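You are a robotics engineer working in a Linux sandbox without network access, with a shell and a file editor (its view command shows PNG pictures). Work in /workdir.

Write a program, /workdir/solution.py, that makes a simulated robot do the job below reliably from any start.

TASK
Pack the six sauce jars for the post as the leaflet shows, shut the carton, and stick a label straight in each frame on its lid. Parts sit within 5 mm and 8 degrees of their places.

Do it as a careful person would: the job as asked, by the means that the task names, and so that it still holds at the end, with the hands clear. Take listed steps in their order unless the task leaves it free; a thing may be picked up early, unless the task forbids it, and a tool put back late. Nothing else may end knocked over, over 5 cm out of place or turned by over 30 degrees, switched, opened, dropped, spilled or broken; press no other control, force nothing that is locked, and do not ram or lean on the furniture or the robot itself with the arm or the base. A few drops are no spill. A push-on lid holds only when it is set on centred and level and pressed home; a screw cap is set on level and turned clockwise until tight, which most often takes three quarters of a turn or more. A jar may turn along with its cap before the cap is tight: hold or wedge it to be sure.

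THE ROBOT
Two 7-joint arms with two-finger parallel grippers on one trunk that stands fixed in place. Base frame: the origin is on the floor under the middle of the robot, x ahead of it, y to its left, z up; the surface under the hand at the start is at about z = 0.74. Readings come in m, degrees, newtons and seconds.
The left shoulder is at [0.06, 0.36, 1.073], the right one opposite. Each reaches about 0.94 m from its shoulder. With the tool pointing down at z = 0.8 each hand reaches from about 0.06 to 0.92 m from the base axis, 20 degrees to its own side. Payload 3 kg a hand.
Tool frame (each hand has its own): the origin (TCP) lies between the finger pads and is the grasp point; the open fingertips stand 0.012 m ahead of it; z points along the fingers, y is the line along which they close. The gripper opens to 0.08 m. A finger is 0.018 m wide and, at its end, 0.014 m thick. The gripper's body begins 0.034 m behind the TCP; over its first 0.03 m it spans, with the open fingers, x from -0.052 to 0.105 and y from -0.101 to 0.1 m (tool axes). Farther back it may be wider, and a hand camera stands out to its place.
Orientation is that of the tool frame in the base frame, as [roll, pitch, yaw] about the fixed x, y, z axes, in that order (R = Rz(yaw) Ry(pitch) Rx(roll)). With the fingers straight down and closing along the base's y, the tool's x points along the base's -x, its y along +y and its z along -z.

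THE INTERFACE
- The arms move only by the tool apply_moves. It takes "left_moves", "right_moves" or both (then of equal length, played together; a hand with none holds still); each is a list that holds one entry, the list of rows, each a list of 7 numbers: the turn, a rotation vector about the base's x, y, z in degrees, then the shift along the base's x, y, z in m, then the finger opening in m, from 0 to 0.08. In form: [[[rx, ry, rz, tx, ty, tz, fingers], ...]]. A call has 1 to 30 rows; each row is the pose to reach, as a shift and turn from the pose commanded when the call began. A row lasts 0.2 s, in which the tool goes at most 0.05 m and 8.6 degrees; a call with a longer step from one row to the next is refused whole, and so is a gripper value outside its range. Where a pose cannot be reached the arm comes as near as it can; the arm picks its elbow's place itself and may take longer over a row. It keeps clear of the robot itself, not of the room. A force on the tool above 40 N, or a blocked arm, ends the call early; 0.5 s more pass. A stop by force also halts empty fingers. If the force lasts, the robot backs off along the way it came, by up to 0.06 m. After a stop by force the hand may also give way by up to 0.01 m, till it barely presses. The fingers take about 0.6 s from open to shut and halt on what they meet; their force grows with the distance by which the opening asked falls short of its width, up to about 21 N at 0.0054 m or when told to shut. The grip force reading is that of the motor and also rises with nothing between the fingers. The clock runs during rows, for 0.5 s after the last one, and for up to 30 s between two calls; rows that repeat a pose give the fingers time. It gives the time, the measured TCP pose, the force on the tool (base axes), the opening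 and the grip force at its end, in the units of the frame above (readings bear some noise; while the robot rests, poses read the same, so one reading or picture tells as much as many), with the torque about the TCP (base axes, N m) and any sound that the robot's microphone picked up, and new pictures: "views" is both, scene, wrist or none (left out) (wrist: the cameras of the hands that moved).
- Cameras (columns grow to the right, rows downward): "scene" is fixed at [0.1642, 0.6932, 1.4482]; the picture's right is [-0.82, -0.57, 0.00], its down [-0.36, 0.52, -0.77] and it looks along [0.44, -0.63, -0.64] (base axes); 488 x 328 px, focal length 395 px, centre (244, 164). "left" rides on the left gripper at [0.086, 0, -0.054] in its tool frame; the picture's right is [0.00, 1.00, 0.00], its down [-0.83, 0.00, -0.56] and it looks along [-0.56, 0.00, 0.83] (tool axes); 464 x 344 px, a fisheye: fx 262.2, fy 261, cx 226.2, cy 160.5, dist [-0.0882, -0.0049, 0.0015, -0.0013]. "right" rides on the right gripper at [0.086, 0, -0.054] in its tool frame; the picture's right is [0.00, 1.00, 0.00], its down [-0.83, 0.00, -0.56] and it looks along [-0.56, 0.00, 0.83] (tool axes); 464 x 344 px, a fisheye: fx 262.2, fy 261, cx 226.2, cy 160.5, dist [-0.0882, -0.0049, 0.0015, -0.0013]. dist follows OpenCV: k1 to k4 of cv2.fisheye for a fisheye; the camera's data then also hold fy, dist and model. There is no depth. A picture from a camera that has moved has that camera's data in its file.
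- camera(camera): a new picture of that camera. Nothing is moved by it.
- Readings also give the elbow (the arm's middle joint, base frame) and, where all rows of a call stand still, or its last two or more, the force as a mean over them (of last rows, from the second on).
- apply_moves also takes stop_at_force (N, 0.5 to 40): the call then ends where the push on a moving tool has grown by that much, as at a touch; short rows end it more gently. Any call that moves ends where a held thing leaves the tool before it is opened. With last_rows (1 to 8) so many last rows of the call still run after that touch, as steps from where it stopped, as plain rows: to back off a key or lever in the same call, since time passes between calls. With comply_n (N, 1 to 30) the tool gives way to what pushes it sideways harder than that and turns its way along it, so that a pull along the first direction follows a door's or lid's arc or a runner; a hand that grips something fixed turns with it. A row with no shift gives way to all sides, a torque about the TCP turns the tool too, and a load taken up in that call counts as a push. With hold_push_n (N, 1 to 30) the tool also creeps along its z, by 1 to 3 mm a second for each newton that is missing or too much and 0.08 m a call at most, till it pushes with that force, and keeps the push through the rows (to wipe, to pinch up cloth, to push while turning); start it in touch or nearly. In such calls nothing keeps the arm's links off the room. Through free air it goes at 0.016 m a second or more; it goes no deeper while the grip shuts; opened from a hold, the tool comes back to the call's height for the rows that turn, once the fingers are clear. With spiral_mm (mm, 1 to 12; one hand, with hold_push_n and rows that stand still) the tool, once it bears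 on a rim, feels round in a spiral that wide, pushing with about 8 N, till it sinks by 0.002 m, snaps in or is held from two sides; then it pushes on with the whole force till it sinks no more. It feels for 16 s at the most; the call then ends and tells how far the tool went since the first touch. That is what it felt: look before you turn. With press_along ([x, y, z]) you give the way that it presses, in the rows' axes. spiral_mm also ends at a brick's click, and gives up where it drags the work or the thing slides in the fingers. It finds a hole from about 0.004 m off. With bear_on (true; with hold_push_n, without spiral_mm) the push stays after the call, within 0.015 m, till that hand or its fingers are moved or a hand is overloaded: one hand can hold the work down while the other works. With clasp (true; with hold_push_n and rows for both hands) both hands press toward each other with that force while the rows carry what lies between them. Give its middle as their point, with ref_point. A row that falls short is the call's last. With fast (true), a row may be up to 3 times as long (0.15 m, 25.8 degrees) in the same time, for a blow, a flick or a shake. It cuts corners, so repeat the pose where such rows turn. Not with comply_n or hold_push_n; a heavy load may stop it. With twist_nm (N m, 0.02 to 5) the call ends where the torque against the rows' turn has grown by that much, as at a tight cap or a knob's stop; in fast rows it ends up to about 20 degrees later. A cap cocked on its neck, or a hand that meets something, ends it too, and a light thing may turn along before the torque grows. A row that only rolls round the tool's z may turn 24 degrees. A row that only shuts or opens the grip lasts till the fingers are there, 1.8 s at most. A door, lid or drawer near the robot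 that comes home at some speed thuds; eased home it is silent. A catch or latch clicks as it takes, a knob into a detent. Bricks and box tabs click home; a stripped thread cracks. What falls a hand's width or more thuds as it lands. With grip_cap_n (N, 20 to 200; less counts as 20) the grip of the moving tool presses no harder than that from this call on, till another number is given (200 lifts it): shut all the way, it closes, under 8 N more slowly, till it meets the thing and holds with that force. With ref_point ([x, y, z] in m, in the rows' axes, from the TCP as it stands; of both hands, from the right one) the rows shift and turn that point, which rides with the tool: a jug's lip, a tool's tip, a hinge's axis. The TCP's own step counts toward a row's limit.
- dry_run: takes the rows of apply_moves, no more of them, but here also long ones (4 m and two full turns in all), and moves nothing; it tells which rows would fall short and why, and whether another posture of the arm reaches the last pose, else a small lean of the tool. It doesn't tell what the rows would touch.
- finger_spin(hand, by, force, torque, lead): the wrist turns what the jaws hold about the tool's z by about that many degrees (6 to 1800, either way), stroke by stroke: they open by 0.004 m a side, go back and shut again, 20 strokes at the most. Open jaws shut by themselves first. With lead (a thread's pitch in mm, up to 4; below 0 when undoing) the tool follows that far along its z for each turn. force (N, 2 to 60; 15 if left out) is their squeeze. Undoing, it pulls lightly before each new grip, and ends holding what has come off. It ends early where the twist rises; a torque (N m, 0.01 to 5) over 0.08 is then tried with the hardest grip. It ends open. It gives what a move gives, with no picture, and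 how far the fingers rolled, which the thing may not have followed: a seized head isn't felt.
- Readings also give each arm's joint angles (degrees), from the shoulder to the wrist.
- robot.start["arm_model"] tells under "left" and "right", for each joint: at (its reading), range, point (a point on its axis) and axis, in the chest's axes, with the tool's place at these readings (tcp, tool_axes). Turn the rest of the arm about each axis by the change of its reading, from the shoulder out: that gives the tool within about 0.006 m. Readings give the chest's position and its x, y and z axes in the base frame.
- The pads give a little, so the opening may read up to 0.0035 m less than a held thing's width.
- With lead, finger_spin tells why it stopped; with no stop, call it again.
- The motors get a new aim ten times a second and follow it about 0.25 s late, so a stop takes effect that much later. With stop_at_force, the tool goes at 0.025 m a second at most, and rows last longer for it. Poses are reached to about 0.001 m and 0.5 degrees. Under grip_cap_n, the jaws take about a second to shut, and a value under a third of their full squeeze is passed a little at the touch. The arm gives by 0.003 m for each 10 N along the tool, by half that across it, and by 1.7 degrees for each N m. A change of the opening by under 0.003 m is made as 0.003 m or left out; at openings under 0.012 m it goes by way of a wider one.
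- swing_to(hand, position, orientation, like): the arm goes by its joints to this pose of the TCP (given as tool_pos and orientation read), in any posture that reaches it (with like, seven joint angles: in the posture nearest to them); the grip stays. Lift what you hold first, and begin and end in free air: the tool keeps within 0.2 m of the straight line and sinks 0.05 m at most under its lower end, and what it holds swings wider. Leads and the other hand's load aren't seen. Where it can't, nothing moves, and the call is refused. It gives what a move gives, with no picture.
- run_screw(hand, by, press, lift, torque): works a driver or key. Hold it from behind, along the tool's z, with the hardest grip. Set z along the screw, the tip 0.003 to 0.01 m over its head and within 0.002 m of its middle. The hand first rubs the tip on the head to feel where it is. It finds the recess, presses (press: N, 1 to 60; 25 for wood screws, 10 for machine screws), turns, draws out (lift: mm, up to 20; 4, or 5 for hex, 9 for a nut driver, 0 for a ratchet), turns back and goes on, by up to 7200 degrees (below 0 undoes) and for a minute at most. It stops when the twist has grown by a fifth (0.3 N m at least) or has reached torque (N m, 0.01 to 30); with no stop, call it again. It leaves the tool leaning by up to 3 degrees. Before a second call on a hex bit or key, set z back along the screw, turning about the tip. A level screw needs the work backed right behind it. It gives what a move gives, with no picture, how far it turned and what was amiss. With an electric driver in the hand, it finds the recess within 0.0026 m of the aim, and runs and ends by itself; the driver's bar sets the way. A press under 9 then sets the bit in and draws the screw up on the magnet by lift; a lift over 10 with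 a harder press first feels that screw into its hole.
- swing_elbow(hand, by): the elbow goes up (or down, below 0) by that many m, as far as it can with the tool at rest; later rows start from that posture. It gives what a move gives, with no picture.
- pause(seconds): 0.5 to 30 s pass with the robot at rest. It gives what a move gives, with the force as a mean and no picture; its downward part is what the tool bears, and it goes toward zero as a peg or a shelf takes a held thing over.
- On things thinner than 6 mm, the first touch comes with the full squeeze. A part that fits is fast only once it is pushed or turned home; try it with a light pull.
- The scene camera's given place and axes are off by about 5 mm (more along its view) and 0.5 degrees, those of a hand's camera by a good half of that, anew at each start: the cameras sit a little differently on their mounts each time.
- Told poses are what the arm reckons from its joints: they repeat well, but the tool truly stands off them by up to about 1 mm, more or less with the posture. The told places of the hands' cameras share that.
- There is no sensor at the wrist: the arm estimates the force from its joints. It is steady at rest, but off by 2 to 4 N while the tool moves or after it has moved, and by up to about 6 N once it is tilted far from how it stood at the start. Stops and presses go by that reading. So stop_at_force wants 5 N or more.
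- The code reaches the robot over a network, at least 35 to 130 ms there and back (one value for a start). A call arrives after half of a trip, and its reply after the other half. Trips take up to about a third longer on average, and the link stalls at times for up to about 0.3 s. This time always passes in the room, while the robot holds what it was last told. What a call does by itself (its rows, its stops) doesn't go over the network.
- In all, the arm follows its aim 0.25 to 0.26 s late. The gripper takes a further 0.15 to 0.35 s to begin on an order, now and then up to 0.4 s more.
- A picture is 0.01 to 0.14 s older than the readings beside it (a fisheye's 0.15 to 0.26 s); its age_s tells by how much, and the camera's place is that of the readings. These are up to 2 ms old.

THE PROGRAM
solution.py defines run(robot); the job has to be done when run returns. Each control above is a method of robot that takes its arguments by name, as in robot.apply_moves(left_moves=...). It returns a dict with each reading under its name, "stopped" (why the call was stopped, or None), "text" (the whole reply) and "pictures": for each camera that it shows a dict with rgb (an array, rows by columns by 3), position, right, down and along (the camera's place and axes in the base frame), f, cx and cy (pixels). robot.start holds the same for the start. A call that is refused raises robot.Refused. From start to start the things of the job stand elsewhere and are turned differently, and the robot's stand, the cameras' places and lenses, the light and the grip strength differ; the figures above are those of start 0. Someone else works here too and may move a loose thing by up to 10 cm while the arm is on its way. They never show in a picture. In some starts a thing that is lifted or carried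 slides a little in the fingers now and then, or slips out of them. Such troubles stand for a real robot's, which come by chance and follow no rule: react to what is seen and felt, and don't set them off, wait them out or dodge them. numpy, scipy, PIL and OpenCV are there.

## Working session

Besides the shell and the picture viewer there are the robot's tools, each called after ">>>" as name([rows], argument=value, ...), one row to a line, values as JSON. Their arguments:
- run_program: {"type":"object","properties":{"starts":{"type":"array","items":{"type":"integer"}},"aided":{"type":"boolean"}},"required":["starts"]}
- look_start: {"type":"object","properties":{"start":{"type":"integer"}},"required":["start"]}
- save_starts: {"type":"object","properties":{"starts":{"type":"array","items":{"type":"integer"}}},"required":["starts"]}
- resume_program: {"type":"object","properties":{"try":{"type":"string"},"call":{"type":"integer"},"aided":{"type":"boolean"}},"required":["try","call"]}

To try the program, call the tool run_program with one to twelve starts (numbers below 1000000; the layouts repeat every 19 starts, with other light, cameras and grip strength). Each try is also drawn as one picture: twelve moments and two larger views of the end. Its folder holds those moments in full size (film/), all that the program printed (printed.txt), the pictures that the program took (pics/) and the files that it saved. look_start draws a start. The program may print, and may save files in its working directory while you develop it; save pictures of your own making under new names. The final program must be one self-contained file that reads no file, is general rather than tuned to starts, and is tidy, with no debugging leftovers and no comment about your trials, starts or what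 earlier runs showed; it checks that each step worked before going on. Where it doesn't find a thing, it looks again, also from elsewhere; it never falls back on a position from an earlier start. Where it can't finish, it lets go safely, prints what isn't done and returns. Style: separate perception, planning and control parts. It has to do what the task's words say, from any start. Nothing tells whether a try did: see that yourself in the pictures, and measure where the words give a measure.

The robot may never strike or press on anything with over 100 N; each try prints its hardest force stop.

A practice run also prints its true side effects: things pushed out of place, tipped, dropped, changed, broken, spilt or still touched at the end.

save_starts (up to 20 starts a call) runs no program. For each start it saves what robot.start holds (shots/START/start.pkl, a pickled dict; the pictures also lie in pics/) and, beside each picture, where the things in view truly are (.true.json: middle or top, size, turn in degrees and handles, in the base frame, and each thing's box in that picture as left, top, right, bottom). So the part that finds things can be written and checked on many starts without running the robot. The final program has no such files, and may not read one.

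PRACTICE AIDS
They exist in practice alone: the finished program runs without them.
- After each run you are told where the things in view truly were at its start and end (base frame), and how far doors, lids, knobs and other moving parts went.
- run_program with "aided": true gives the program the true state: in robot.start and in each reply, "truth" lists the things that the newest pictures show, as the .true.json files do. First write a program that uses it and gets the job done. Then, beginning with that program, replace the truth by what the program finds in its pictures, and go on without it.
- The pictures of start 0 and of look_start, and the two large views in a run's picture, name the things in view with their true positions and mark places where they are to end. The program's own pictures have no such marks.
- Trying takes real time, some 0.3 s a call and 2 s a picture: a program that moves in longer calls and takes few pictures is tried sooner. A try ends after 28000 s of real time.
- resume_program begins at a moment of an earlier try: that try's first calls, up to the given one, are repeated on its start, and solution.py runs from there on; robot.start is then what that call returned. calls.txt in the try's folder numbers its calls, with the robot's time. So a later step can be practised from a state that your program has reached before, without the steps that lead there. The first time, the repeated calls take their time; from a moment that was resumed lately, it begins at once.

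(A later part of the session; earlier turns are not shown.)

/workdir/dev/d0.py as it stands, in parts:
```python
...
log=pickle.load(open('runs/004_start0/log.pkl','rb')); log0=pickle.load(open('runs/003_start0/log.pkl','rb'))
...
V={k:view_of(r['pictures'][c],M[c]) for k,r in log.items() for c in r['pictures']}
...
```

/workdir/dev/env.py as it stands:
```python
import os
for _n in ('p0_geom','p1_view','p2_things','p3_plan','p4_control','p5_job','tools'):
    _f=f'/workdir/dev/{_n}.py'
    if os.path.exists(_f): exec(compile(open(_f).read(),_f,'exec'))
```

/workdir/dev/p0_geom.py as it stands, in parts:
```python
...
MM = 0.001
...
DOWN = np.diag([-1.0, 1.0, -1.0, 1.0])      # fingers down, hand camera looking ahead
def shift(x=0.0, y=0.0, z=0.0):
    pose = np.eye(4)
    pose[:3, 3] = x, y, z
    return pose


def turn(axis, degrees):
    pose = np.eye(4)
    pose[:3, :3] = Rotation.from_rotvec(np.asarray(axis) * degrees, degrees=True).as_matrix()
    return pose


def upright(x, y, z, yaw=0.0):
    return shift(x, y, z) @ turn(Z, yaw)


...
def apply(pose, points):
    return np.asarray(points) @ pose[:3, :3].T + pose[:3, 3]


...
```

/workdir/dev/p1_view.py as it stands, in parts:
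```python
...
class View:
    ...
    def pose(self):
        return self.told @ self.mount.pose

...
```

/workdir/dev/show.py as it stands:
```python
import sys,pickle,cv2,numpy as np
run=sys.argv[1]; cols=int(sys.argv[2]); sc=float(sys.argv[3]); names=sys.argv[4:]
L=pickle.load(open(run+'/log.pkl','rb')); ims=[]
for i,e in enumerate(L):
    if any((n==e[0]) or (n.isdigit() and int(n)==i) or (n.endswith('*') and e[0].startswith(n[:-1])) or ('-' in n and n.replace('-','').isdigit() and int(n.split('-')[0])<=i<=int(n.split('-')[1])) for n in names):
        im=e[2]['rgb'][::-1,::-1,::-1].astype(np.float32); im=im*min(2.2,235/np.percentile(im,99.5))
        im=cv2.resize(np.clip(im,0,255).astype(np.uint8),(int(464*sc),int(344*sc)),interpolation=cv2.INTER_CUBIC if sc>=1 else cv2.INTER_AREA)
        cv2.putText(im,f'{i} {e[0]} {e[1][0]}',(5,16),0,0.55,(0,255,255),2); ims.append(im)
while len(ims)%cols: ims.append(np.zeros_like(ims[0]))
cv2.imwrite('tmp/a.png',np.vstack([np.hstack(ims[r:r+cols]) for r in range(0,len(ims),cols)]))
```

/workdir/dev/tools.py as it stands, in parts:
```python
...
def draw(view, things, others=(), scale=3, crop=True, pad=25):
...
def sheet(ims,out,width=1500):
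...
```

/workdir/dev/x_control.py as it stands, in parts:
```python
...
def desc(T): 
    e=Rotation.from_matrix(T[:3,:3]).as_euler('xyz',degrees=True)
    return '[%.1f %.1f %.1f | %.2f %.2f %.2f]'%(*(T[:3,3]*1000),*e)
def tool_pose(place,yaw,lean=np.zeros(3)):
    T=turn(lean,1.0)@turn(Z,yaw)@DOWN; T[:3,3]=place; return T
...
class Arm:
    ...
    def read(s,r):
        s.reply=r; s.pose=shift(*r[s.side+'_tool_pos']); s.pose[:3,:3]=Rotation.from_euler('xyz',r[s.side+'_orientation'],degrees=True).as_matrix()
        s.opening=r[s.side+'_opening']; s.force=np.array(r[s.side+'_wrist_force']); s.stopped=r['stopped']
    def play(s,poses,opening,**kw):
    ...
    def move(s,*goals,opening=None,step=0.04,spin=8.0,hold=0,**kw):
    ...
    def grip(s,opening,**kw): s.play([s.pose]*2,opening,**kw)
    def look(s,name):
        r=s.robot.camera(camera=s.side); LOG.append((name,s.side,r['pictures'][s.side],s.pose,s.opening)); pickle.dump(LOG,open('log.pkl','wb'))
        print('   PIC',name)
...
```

View /workdir/tmp/b.png

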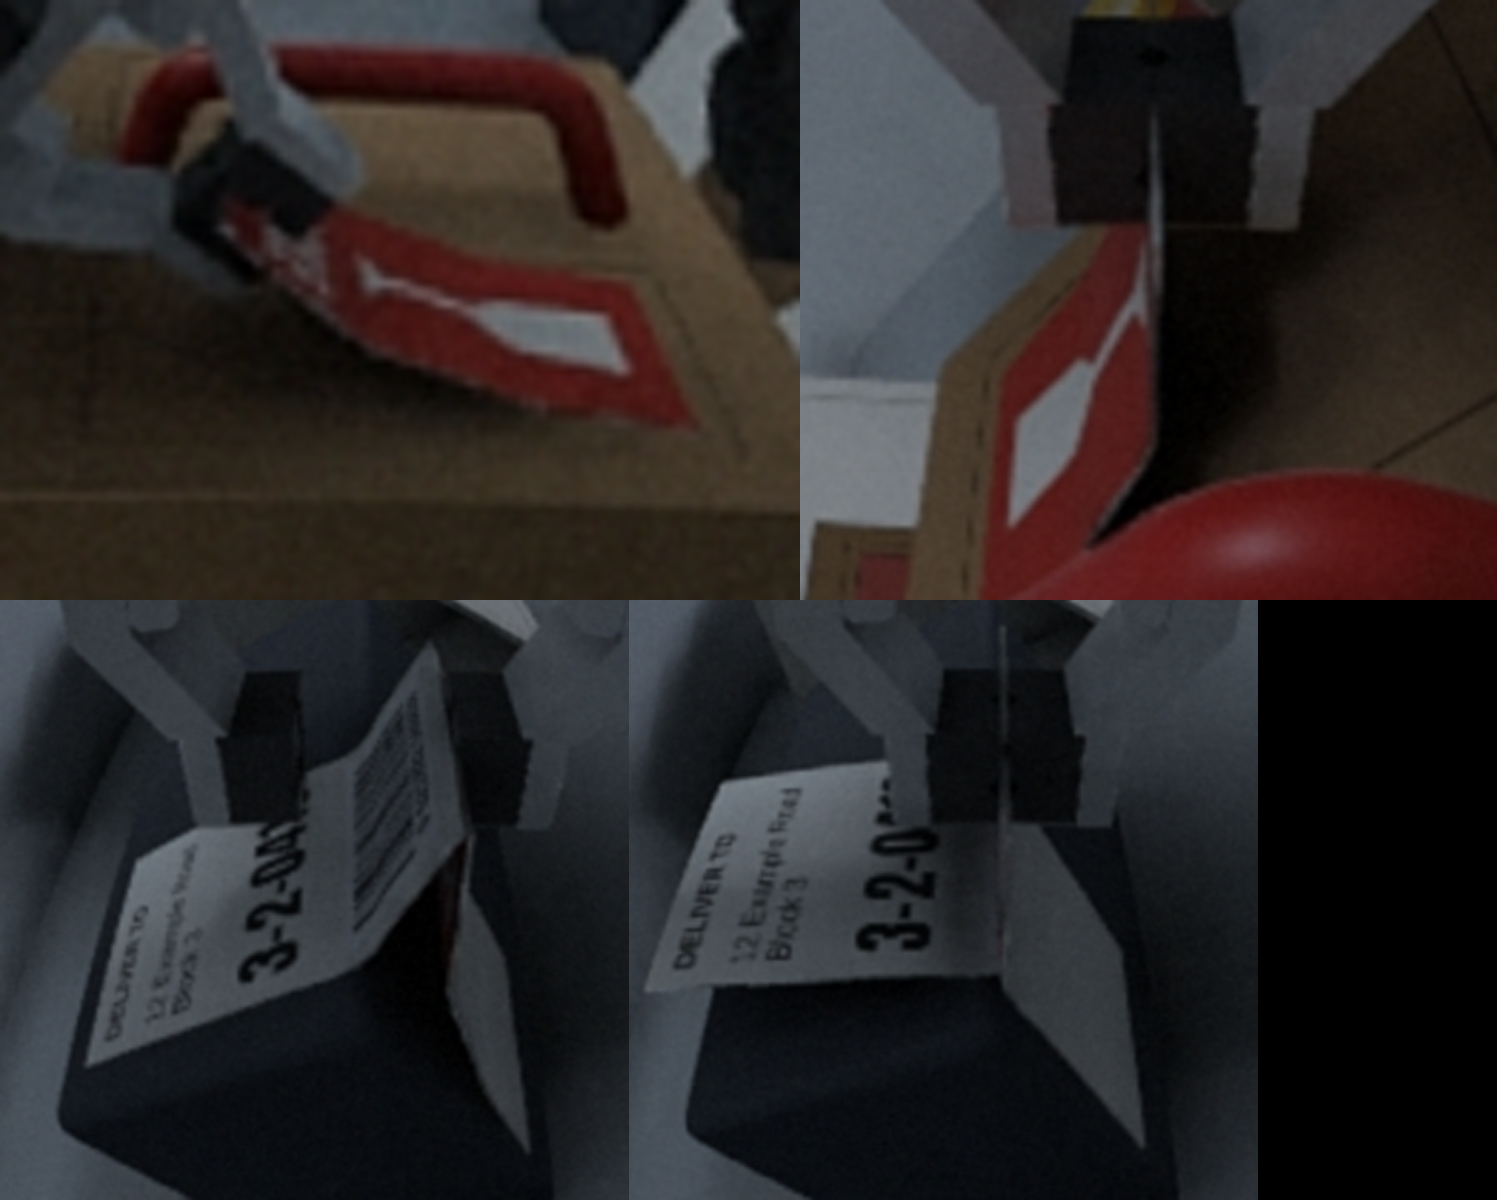

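```bash
cd /workdir; cat > dev/e6.py <<'E'
def side_grip(place,heading,alpha):
    T=turn(Z,heading)@turn(Y,-(90-alpha))@turn(Z,-90)@DOWN; T[:3,3]=place; return T
def run(robot):
    np.set_printoptions(suppress=True,precision=2)
    L=Arm(robot,'left'); R=Arm(robot,'right'); L.asked=0.0
    F=upright(0.6605,-0.0565,0.831,-1)
    def P(x,z,a): return side_grip(apply(F,[x*MM,0,z*MM]),-1,a)
    R.move(tool_pose([0.62,-0.2,0.90],90,np.array([25.,0,0])),opening=0.08,hold=2)
    a=65; c,s=np.cos(np.radians(a)),np.sin(np.radians(a)); d=22.7
    def H(phi,dz=0): 
        r=np.radians(phi); return P(40-53.3*np.cos(r)-d*c,53.3*np.sin(r)+d*s+dz,a)
    L.move(side_grip([0.65,0.2,1.02],-1,70),side_grip([0.64,-0.0565,1.0],-1,70),H(a,15),hold=2)
    L.move(*[H(p) for p in (a,55,45,35,25,15,8)],step=0.004,hold=2); R.look('low')
    L.move(H(0,-4),step=0.001,stop_at_force=7,hold=3); R.look('pressed'); L.look('pressed')
    robot.pause(seconds=1)
    n=np.array([s,0,c]); T=L.pose.copy()
    T2=shift(*(n*0.007+Z*0.002))@T
    L.play([T2]*3,0.014); R.look('open'); L.look('open')
    L.move(shift(-0.010,0,0.004)@T2,step=0.002,hold=2); R.look('back1'); L.look('back1')
    L.move(shift(-0.03,0,0.012)@T2,step=0.003,hold=2); R.look('back2')
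    L.move(shift(-0.03,0,0.06)@T2,step=0.005,hold=2); R.look('away'); L.look('away')
    # press
    for x in (0,27,-27):
        L.move(P(x,30,90),opening=0.0,hold=2)
        L.move(P(x,6,90),step=0.002,stop_at_force=8,hold=2); 
        L.move(P(x,40,90),hold=2); R.look('p%d'%x)
    L.move(side_grip([0.62,0.0,1.02],-1,70),side_grip([0.65,0.39,1.0],3,70),hold=1); R.look('done')
    R.move(tool_pose([0.66,-0.15,1.05],90,np.array([25.,0,0])),tool_pose([0.70,0.16,1.0],80,np.array([35.,0,0])),hold=2)
    lab=upright(0.8025,0.395,0.826,3)
    a=60; c,s=np.cos(np.radians(a)),np.sin(np.radians(a))
    def Q(th,w,back=0,dz=0):
        r=np.radians(th); e=np.array([-13.3-26.7*np.cos(r)-back,26.7*np.sin(r)+dz]); p=e+4*np.array([c,-s])+w/2*np.array([s,c])
        return side_grip(apply(lab,[p[0]*MM,0,p[1]*MM]),3,a)
    L.move(Q(0,44,14,50),opening=0.044,hold=2); L.move(Q(0,44,14),Q(0,44,2),step=0.004,hold=2); L.look('a_in'); R.look('a_in')
    L.move(*[Q(t,44) for t in (10,20,30,40,50)],step=0.003,hold=2); L.look('a_1')
    L.play([Q(52,36),Q(54,28),Q(55,20),Q(55,20)],0.02); L.look('a_2')
    L.play([Q(57,10),Q(60,0),Q(60,0),Q(60,0)],0.0); L.grip(0.0); L.look('a_shut'); R.look('a_shut')
    def H2(phi,dz=0): 
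        r=np.radians(phi); return side_grip(apply(lab,[(40-53.3*np.cos(r)-d*c)*MM,0,(53.3*np.sin(r)+d*s+dz)*MM]),3,a)
    L.move(*[H2(p) for p in (10,20,30,45,60)],H2(60,30),step=0.004,hold=2); L.look('a_up'); R.look('a_up')
E
cat dev/p0_geom.py dev/p1_view.py dev/x_control.py dev/e6.py > solution.py
```

```text
(no output)
```

>>> resume_program(try="runs/006_start0", call=244, aided=true)

```text
start 0: the program ran to its end; ended at 374 s after 51 calls; force stops 0; side effects: jp bill is still touched; picture: runs/008_start0/film.png
truly, at the start (base frame, m): jar carton middle [0.654, -0.001, 0.763], turned -90.0 degrees; foam pad middle [0.455, 0.018, 0.745], turned -100.0 degrees; long divider middle [0.535, 0.299, 0.764], turned -101.0 degrees; short divider middle [0.493, 0.307, 0.764], turned -101.0 degrees; short divider middle [0.452, 0.315, 0.764], turned -101.0 degrees; net sleeve middle [0.396, -0.159, 0.764], turned 85.0 degrees; sauce jar middle [0.586, -0.164, 0.775], turned -130.0 degrees; net sleeve middle [0.418, -0.246, 0.764], turned 107.0 degrees; sauce jar middle [0.59, -0.252, 0.775], turned -111.0 degrees; net sleeve middle [0.418, -0.33, 0.764], turned 124.0 degrees; sauce jar middle [0.586, -0.343, 0.775], turned -97.0 degrees; net sleeve middle [0.497, -0.129, 0.764], turned 118.0 degrees; sauce jar middle [0.698, -0.167, 0.775], turned -67.0 degrees; net sleeve middle [0.501, -0.212, 0.764], turned 170.0 degrees; sauce jar middle [0.708, -0.243, 0.775], turned -36.0 degrees; net sleeve middle [0.516, -0.337, 0.764], turned -172.0 degrees
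truly, at the end (base frame, m): jar carton middle [0.663, -0.002, 0.763], turned -91.0 degrees; foam pad middle [0.454, 0.018, 0.745], turned -100.0 degrees; long divider middle [0.533, 0.299, 0.764], turned -102.0 degrees; net sleeve middle [0.396, -0.159, 0.764], turned 85.0 degrees; net sleeve middle [0.418, -0.246, 0.764], turned 107.0 degrees; sauce jar middle [0.59, -0.252, 0.775], turned -111.0 degrees; net sleeve middle [0.418, -0.33, 0.764], turned 124.0 degrees; sauce jar middle [0.698, -0.167, 0.775], turned -67.0 degrees; sauce jar middle [0.708, -0.243, 0.775], turned -36.0 degrees; net sleeve middle [0.516, -0.337, 0.764], turned -172.0 degrees; carton lid middle [0.662, -0.003, 0.815], turned -91.0 degrees; address label middle [0.821, 0.395, 0.89], turned -87.0 degrees; fragile label middle [0.661, -0.058, 0.831], turned -91.0 degrees; label feeder middle [0.825, 0.356, 0.782], turned -87.0 degrees; yellow label roll middle [0.673, 0.493, 0.76], turned -50.0 degrees; leaflet middle [0.875, 0.031, 0.873], turned -84.0 degrees
ops so far: 1, the hardest at 55 N', "stopped in row 13 (left hand): the force on the tool changed by as much as was asked; the commanded pose now lies on the row's line, as far along as the tool got"]
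t345.8 left [633.1 -56.2 870.4 | 179.90 0.10 88.80] err [-0.4 -0.2 -0.6] [-0.1 -0.1  0.2] F [ 0.4  0.  -0.8] T [0.0, 0.26, -0.03] op 0.0 gf 13.8 stop None ['stops so far: 1, the hardest at 55 N']
   PIC p-27
t349.8 left [649.8 390.3 1000.1 | 160.20 -0.10 93.20] err [-0.2  0.3  0.1] [ 0.2  0.2 -0.2] F [0.4 0.1 0.1] T [-0.13, 0.19, -0.14] op 0.0 gf 14.8 stop None ['stops so far: 1, the hardest at 55 N']
   PIC done
t353.5 right [699.7 160.2 1000.0 | 173.10 34.50 -102.10] err [-0.3  0.2  0. ] [ 0.  -0.1 -0.1] F [-0.2 -1.4 -3.2] T [0.17, -0.19, -0.14] op 0.0799 gf 0.0 stop None ['stops so far: 1, the hardest at 55 N']
t355.5 left [769.4 392.9 883.4 | 150.00 -0.10 93.00] err [-0.2 -0.4 -0.1] [0.  0.1 0. ] F [ 0.1  1.2 -0.7] T [-0.13, 0.23, -0.25] op 0.0443 gf 0.0 stop None ['stops so far: 1, the hardest at 55 N']
t359.9 left [782.1 393.9 833.8 | 150.00 -0.10 93.00] err [ 0.5 -0.   0.3] [0.  0.1 0. ] F [-1.4 -0.7 -0.5] T [-0.01, 0.05, -0.1] op 0.0443 gf 0.1 stop None ['stops so far: 1, the hardest at 55 N']
   PIC a_in
   PIC a_in
t363.0 left [792.0 394.6 854.0 | 150.00 -0.10 93.00] err [-1.1  0.1  0. ] [0.  0.1 0. ] F [-0.5  0.6 -0.5] T [-0.15, 0.01, -0.3] op 0.0443 gf 0.1 stop None ['stops so far: 1, the hardest at 55 N']
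   PIC a_1
t364.4 left [785.5 394.0 849.4 | 149.70 0.30 93.00] err [ 0.9 -0.1 -0. ] [-0.3 -0.3 -0.2] F [-0.2  1.  -1.6] T [-0.07, 0.07, -0.14] op 0.0205 gf 0.0 stop None ['stops so far: 1, the hardest at 55 N']
   PIC a_2
t365.9 left [777.9 394.0 845.5 | 150.40 0.20 93.00] err [ 0.   0.3 -0.2] [ 0.4 -0.2 -0.1] F [-0.3  1.3 -0.1] T [-0.23, 0.01, -0.26] op 0.0005 gf 20.7 stop None ['stops so far: 1, the hardest at 55 N']
t366.9 left [777.9 394.0 845.5 | 150.40 0.20 93.00] err [0. 0. 0.] [0. 0. 0.] F [-0.6  1.4 -0.3] T [-0.23, 0.02, -0.28] op 0.0005 gf 20.2 stop None ['stops so far: 1, the hardest at 55 N']
   PIC a_shut
   PIC a_shut
t371.6 left [804.6 395.1 902.8 | 150.00 -0.10 93.00] err [ 0.1 -0.  -0.3] [0.  0.1 0.1] F [-0.3  0.9 -1.6] T [-0.19, 0.08, -0.27] op 0.0005 gf 20.5 stop None ['stops so far: 1, the hardest at 55 N']
t373.6 left [804.7 394.7 922.6 | 150.00 -0.10 93.00] err [ 0.2 -0.4  0.8] [0.  0.1 0.1] F [-0.1  0.8  0. ] T [-0.2, 0.15, -0.3] op 0.0005 gf 19.7 stop None ['stops so far: 1, the hardest at 55 N']
   PIC a_up
   PIC a_up
```

```bash
cd /workdir; sed "s/'stops so far: 1, the hardest at 55 N'//" runs/008_start0/printed.txt | cut -c1-170 | head -42; python3 dev/show.py runs/008_start0 4 1 0-21
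```

```text
t304.0 right [619.9 -200.1 900.3 | 180.00 25.20 -89.90] err [-0.1 -0.1  0.3] [-0.  -0.2 -0.1] F [ 0.4 -0.9 -1.9] T [-0.05, -0.02, -0.22] op 0.0799 gf 0.0 stop None []
t308.0 left [668.0 -57.2 914.8 | 155.50 -0.10 88.90] err [-0.4 -0.6 -0.1] [0.5 0.  0.1] F [0.3 0.9 0.2] T [-0.1, 0.2, -0.09] op 0.0005 gf 20.8 stop None []
t312.6 left [638.6 -55.9 863.2 | 154.80 0.00 88.90] err [-0.2  0.2  1. ] [-0.2 -0.   0.1] F [-0.4  0.2  0.4] T [-0.08, 0.15, -0.12] op 0.0005 gf 20.8 stop None []
t313.7 left [638.3 -55.7 858.8 | 154.80 0.00 88.90] err [ 0.2  0.4 -0.2] [-0.2 -0.   0.1] F [-2.   0.1 -0.3] T [-0.07, 0.03, -0.18] op 0.0005 gf 20.8 stop None []
   PIC low
t317.0 left [638.8 -56.5 851.8 | 154.80 0.10 89.40] err [ 1.2 -0.4  4.2] [-0.2  0.1 -0.4] F [-0.9 -0.7 -0.4] T [0.05, -0.02, -0.11] op 0.0005 gf 20.7 stop stopped in row 
   PIC pressed
   PIC pressed
t320.0 left [644.7 -56.5 856.8 | 155.10 -0.30 89.50] err [-0.4  0.   0. ] [0.3 0.4 0.1] F [-0.3  0.5  0. ] T [-0.13, 0.17, -0.17] op 0.0146 gf 0.1 stop None []
   PIC open
   PIC open
t322.4 left [634.7 -56.4 860.9 | 154.90 0.10 89.50] err [-0.4  0.1  0.1] [ 0.1  0.  -0.1] F [ 0.  -0.4 -1. ] T [0.08, 0.1, -0.12] op 0.0146 gf 0.0 stop None []
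   PIC back1
   PIC back1
t325.1 left [615.4 -56.5 868.6 | 154.70 0.40 89.10] err [ 0.3  0.  -0.2] [-0.1 -0.4  0.1] F [ 0.  -0.3 -0.7] T [0.03, 0.11, -0.15] op 0.0146 gf 0.2 stop None []
   PIC back2
t328.1 left [614.8 -57.0 917.0 | 154.90 0.10 89.50] err [-0.3 -0.5  0.2] [ 0.1  0.  -0.1] F [-0.5  0.5 -0.5] T [-0.15, 0.12, -0.15] op 0.0146 gf 0.0 stop None []
   PIC away
   PIC away
t330.1 left [660.8 -56.5 861.1 | -179.90 0.00 88.80] err [0.3 0.  0.1] [0.1 0.  0.2] F [ 0.2  0.2 -1.5] T [-0.02, 0.13, -0.05] op 0.0 gf 14.5 stop None []
t333.2 left [660.6 -55.8 843.9 | 180.00 0.00 88.80] err [0.1 0.7 6.9] [-0.  -0.   0.2] F [-0.3  0.7 -0.3] T [-0.12, 0.12, 0.0] op 0.0 gf 14.1 stop stopped in row 12 (left
t334.3 left [659.8 -57.1 870.9 | 180.00 0.00 89.30] err [-0.7 -0.6 -0.1] [-0.   0.  -0.3] F [ 0.3 -0.3 -1.7] T [0.09, 0.22, -0.13] op 0.0 gf 14.0 stop None []
   PIC p0
t335.6 left [687.8 -56.6 861.1 | 180.00 0.00 89.30] err [0.3 0.4 0.1] [-0.   0.  -0.3] F [-1.1  0.2 -0.4] T [-0.12, 0.01, -0.16] op 0.0 gf 14.3 stop None []
t338.8 left [687.8 -57.1 844.0 | 180.00 0.00 88.80] err [ 0.3 -0.1  7. ] [0.  0.  0.2] F [-1.1 -0.5 -0.6] T [0.06, -0.07, -0.05] op 0.0 gf 14.3 stop stopped in row 13 (le
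t340.0 left [687.9 -57.0 870.7 | 180.00 0.00 88.80] err [ 0.4 -0.  -0.3] [0.  0.  0.2] F [ 0.4  0.3 -0.8] T [-0.01, 0.08, -0.2] op 0.0 gf 14.4 stop None []
   PIC p27
t341.5 left [633.0 -55.7 861.1 | 179.80 0.10 89.40] err [-0.5  0.3  0.1] [-0.2 -0.1 -0.4] F [ 0.4  0.4 -0.6] T [-0.09, 0.15, -0.14] op 0.0 gf 14.8 stop None []
t344.6 left [634.0 -55.9 844.1 | 179.90 0.00 88.80] err [0.5 0.1 7.1] [-0.1 -0.   0.2] F [0.2 0.4 0.7] T [-0.07, 0.15, -0.02] op 0.0 gf 14.9 stop stopped in row 13 (left 
t345.8 left [633.1 -56.2 870.4 | 179.90 0.10 88.80] err [-0.4 -0.2 -0.6] [-0.1 -0.1  0.2] F [ 0.4  0.  -0.8] T [0.0, 0.26, -0.03] op 0.0 gf 13.8 stop None []
   PIC p-27
t349.8 left [649.8 390.3 1000.1 | 160.20 -0.10 93.20] err [-0.2  0.3  0.1] [ 0.2  0.2 -0.2] F [0.4 0.1 0.1] T [-0.13, 0.19, -0.14] op 0.0 gf 14.8 stop None []
   PIC done
t353.5 right [699.7 160.2 1000.0 | 173.10 34.50 -102.10] err [-0.3  0.2  0. ] [ 0.  -0.1 -0.1] F [-0.2 -1.4 -3.2] T [0.17, -0.19, -0.14] op 0.0799 gf 0.0 stop None []
t355.5 left [769.4 392.9 883.4 | 150.00 -0.10 93.00] err [-0.2 -0.4 -0.1] [0.  0.1 0. ] F [ 0.1  1.2 -0.7] T [-0.13, 0.23, -0.25] op 0.0443 gf 0.0 stop None []
t359.9 left [782.1 393.9 833.8 | 150.00 -0.10 93.00] err [ 0.5 -0.   0.3] [0.  0.1 0. ] F [-1.4 -0.7 -0.5] T [-0.01, 0.05, -0.1] op 0.0443 gf 0.1 stop None []
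   PIC a_in
   PIC a_in
t363.0 left [792.0 394.6 854.0 | 150.00 -0.10 93.00] err [-1.1  0.1  0. ] [0.  0.1 0. ] F [-0.5  0.6 -0.5] T [-0.15, 0.01, -0.3] op 0.0443 gf 0.1 stop None []
   PIC a_1
t364.4 left [785.5 394.0 849.4 | 149.70 0.30 93.00] err [ 0.9 -0.1 -0. ] [-0.3 -0.3 -0.2] F [-0.2  1.  -1.6] T [-0.07, 0.07, -0.14] op 0.0205 gf 0.0 stop None []
   PIC a_2
```

View /workdir/tmp/a.png

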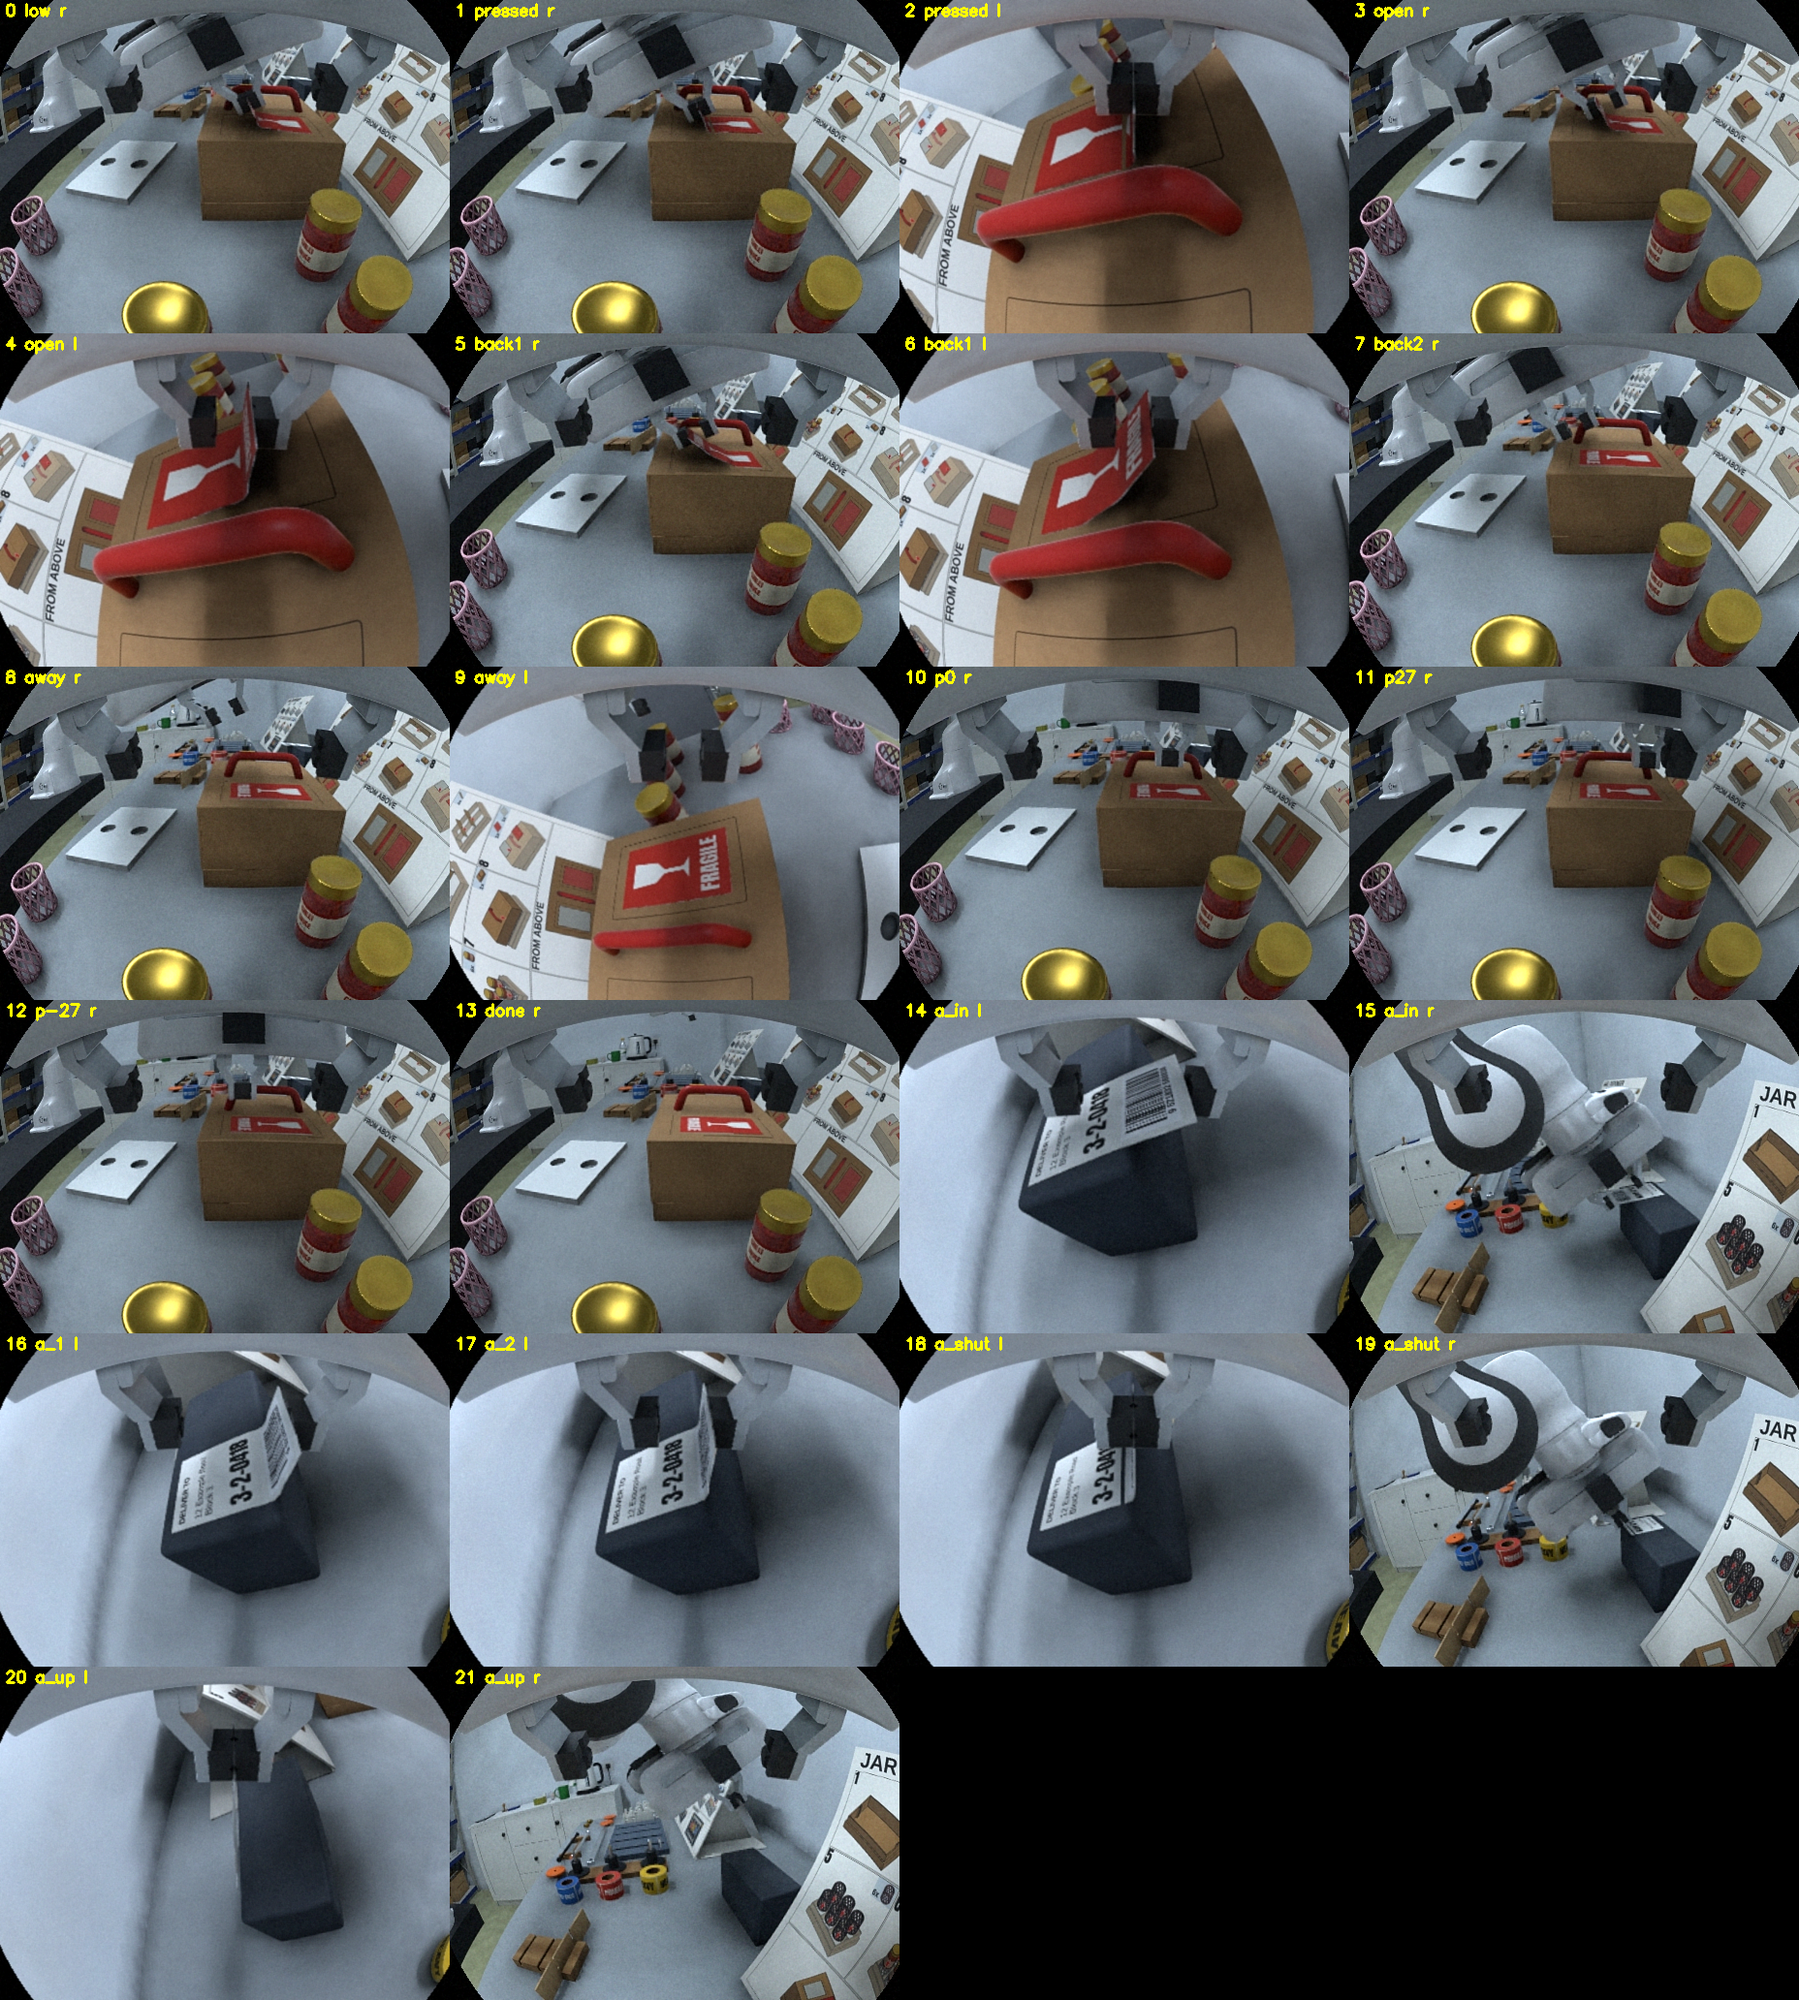

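```bash
cd /workdir; cat dev/d0.py; python3 - <<'E'
exec(open('dev/env.py').read())
for r in ('003','004'):
    L=pickle.load(open(f'runs/{r}_start0/log.pkl','rb'))
    print(r,len(L),type(L[0]))
import glob
for s in range(19):
    st=pickle.load(open(f'shots/{s}/start.pkl','rb'))
    tr={}
    for f in glob.glob(f'shots/{s}/pics/*.true.json'):
        j=json.load(open(f))
        for t in (j if isinstance(j,list) else j.get('things',j)):
            tr[(t['name'],tuple(t.get('middle',t.get('top'))))]=t
    c=[t for k,t in tr.items() if k[0]=='jar carton']
    print(s,np.round(st['left_tool_pos'],2),np.round(st['left_orientation']),np.round(st['right_tool_pos'],2),np.round(st['right_orientation']),st['chest position'],c[0]['middle'] if c else None)
E
```

```text
exec(open("dev/env.py").read())
np.set_printoptions(legacy='1.25',suppress=True,precision=4)
log=pickle.load(open('runs/004_start0/log.pkl','rb')); log0=pickle.load(open('runs/003_start0/log.pkl','rb'))
log.update({'o_'+k:v for k,v in log0.items()})
M={'left':Mount(),'right':Mount()}
for k,p in pickle.load(open('tmp/mounts0.pkl','rb')).items(): M[k].pose=p
V={k:view_of(r['pictures'][c],M[c]) for k,r in log.items() for c in r['pictures']}
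def ortho(v,T,xr,yr,res=0.25):
    xs=np.arange(xr[0],xr[1],res)*MM; ys=np.arange(yr[1],yr[0],-res)*MM
    g=np.stack([*np.meshgrid(xs,ys),np.zeros((len(ys),len(xs)))],-1)
    px=v.project(apply(T,g)).astype(np.float32)
    im=cv2.remap(v.rgb,px[...,0],px[...,1],cv2.INTER_CUBIC)
    im=np.clip(im*230/np.percentile(im,99),0,255).astype(np.uint8)[...,::-1].copy()
    for x in range(int(np.ceil(xr[0]/10))*10,int(xr[1]),10):
        u=int((x-xr[0])/res); cv2.line(im,(u,0),(u,8),(0,255,255),1); 
        if res<0.3 or x%50==0: cv2.putText(im,str(x),(u-8,20),0,0.35,(0,255,255),1)
    for y in range(int(np.ceil(yr[0]/10))*10,int(yr[1]),10):
        u=int((yr[1]-y)/res); cv2.line(im,(0,u),(8,u),(0,255,255),1); 
        if res<0.3 or y%50==0: cv2.putText(im,str(y),(10,u+4),0,0.35,(0,255,255),1)
    return im
def tri(*obs):
    """obs: (view, col, row) in the 2x flipped montage tile"""
    A=np.zeros((3,3));b=np.zeros(3)
    for v,c,r,s in obs:
        px=np.array([463-((c+0.5)/s-0.5),343-((r+0.5)/s-0.5)]); d=V[v].rays(px); P=np.eye(3)-np.outer(d,d); A+=P;b+=P@V[v].eye
    return np.linalg.solve(A,b)Traceback (most recent call last):
  File "<stdin>", line 4, in <module>
KeyError: 0
```

```bash
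cd /workdir; python3 - <<'E'
exec(open('dev/d0.py').read())
for k,v in V.items(): print(k,desc(v.tool),end='; ')
print()
for s in range(19):
    st=pickle.load(open(f'shots/{s}/start.pkl','rb'))
    tr={}
    for f in glob.glob(f'shots/{s}/pics/*.true.json'):
        j=json.load(open(f))
        for t in (j if isinstance(j,list) else j.get('things',j)):
            tr[(t['name'],tuple(t.get('middle',t.get('top'))))]=t
    c=[t for k,t in tr.items() if k[0]=='jar carton']
    print(s,np.round(st['left_tool_pos'],2),np.round(st['left_orientation']),np.round(st['right_tool_pos'],2),np.round(st['right_orientation']),st['chest position'],c[0]['middle'] if c else None)
ks=[k for k in V if k.startswith('o_')][:12]
sheet([cv2.putText(draw(V[k],[],scale=1,crop=False),k,(5,16),0,0.55,(0,255,255),2) for k in ks],'tmp/a.png',1900)
E
```

```text
pad-100 [456.2 24.1 865.4 | 179.74 -10.17 80.16]; pad-50 [450.4 23.1 864.9 | 179.93 -10.02 129.74]; pad0 [448.8 18.6 866.1 | -179.85 -10.03 -179.73]; pad50 [450.3 13.9 865.7 | -179.96 -10.11 -130.08]; pad100 [455.4 12.0 865.3 | -179.79 -10.01 -80.10]; car100 [656.0 -14.5 908.8 | -179.86 -10.06 -80.15]; car50 [643.8 -10.5 909.4 | 179.97 -9.96 -129.85]; car0 [639.5 -0.5 908.7 | 179.89 -10.03 -179.89]; car-50 [645.0 11.8 908.7 | -179.86 -10.20 129.90]; car-100 [655.9 14.9 908.0 | 180.00 -10.23 80.17]; g1 [653.5 -70.1 825.7 | 179.79 -0.12 90.18]; g2 [653.9 -104.1 860.2 | -179.97 -19.82 89.89]; back [599.9 -0.5 930.0 | -179.88 0.07 29.98]; front [509.6 0.1 839.9 | 179.88 20.06 179.77]; lid0 [629.3 259.5 950.1 | 179.98 -4.77 -179.77]; lid-60 [643.8 287.3 950.9 | 179.87 -5.40 120.07]; lid-120 [675.3 286.8 950.5 | -179.96 -5.04 60.10]; lid-160 [688.9 270.4 950.8 | 179.68 -5.07 20.04]; lab-60 [825.0 278.0 907.7 | -179.93 -0.46 119.62]; lab0 [820.5 271.0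 907.7 | 179.86 0.18 -179.98]; lab40 [822.4 264.5 907.3 | -179.75 -0.07 -139.88]; labside [759.6 360.1 871.6 | 179.99 19.64 105.19]; div-101 [491.6 301.1 868.5 | -179.84 -10.00 78.67]; div-56 [495.9 302.0 867.9 | 179.56 -10.05 123.90]; div-11 [498.7 306.1 868.1 | -179.59 -10.16 169.04]; div34 [497.8 311.2 868.4 | 179.80 -10.30 -145.75]; div79 [493.5 313.2 867.7 | -179.78 -9.94 -101.27]; slv0 [494.3 -128.7 858.0 | -179.84 -0.08 -179.95]; jar0 [583.1 -164.3 878.1 | 179.84 0.03 -179.96]; slv60 [496.0 -131.3 857.4 | 179.92 0.03 -119.94]; jar60 [584.8 -166.8 877.1 | 179.90 0.00 -119.98]; rpad-60 [452.3 23.6 864.2 | -179.75 -10.19 120.12]; rpad0 [449.7 18.0 864.4 | -179.97 -9.99 179.85]; rpad60 [452.3 13.7 863.3 | 179.94 -9.94 -119.71]; o_leafA [759.7 79.6 1060.6 | 179.86 25.02 179.88]; o_leafB [759.6 -49.5 1060.6 | 179.88 25.02 179.88]; o_leafC [740.2 -49.2 960.4 | 179.89 25.03 179.88]; o_leafD [739.9 79.9 961.1 | -179.78 25.04 -179.52]; o_carton [699.9 0.3 880.7 | 180.00 -9.94 179.96]; o_cartonB [654.0 40.1 870.5 | -180.00 -0.28 -119.99]; o_lid [689.4 250.1 940.4 | -179.90 -10.10 -179.92]; o_lab [799.7 280.4 921.5 | 179.91 -0.11 179.94]; o_lab2 [779.8 280.8 901.2 | 179.95 30.19 -179.88]; o_div [500.6 299.9 841.0 | 179.76 -0.08 169.40]; o_div2 [439.5 310.9 840.3 | 179.64 19.87 168.41]; o_div3 [488.9 300.6 840.8 | -179.89 -0.04 110.24]; o_pad [469.2 20.8 840.8 | 179.83 0.22 -179.93]; o_slv [430.0 -130.1 840.1 | -179.69 -0.30 149.96]; Traceback (most recent call last):
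  File "<stdin>", line 10, in <module>
TypeError: 'NoneType' object is not iterable
```

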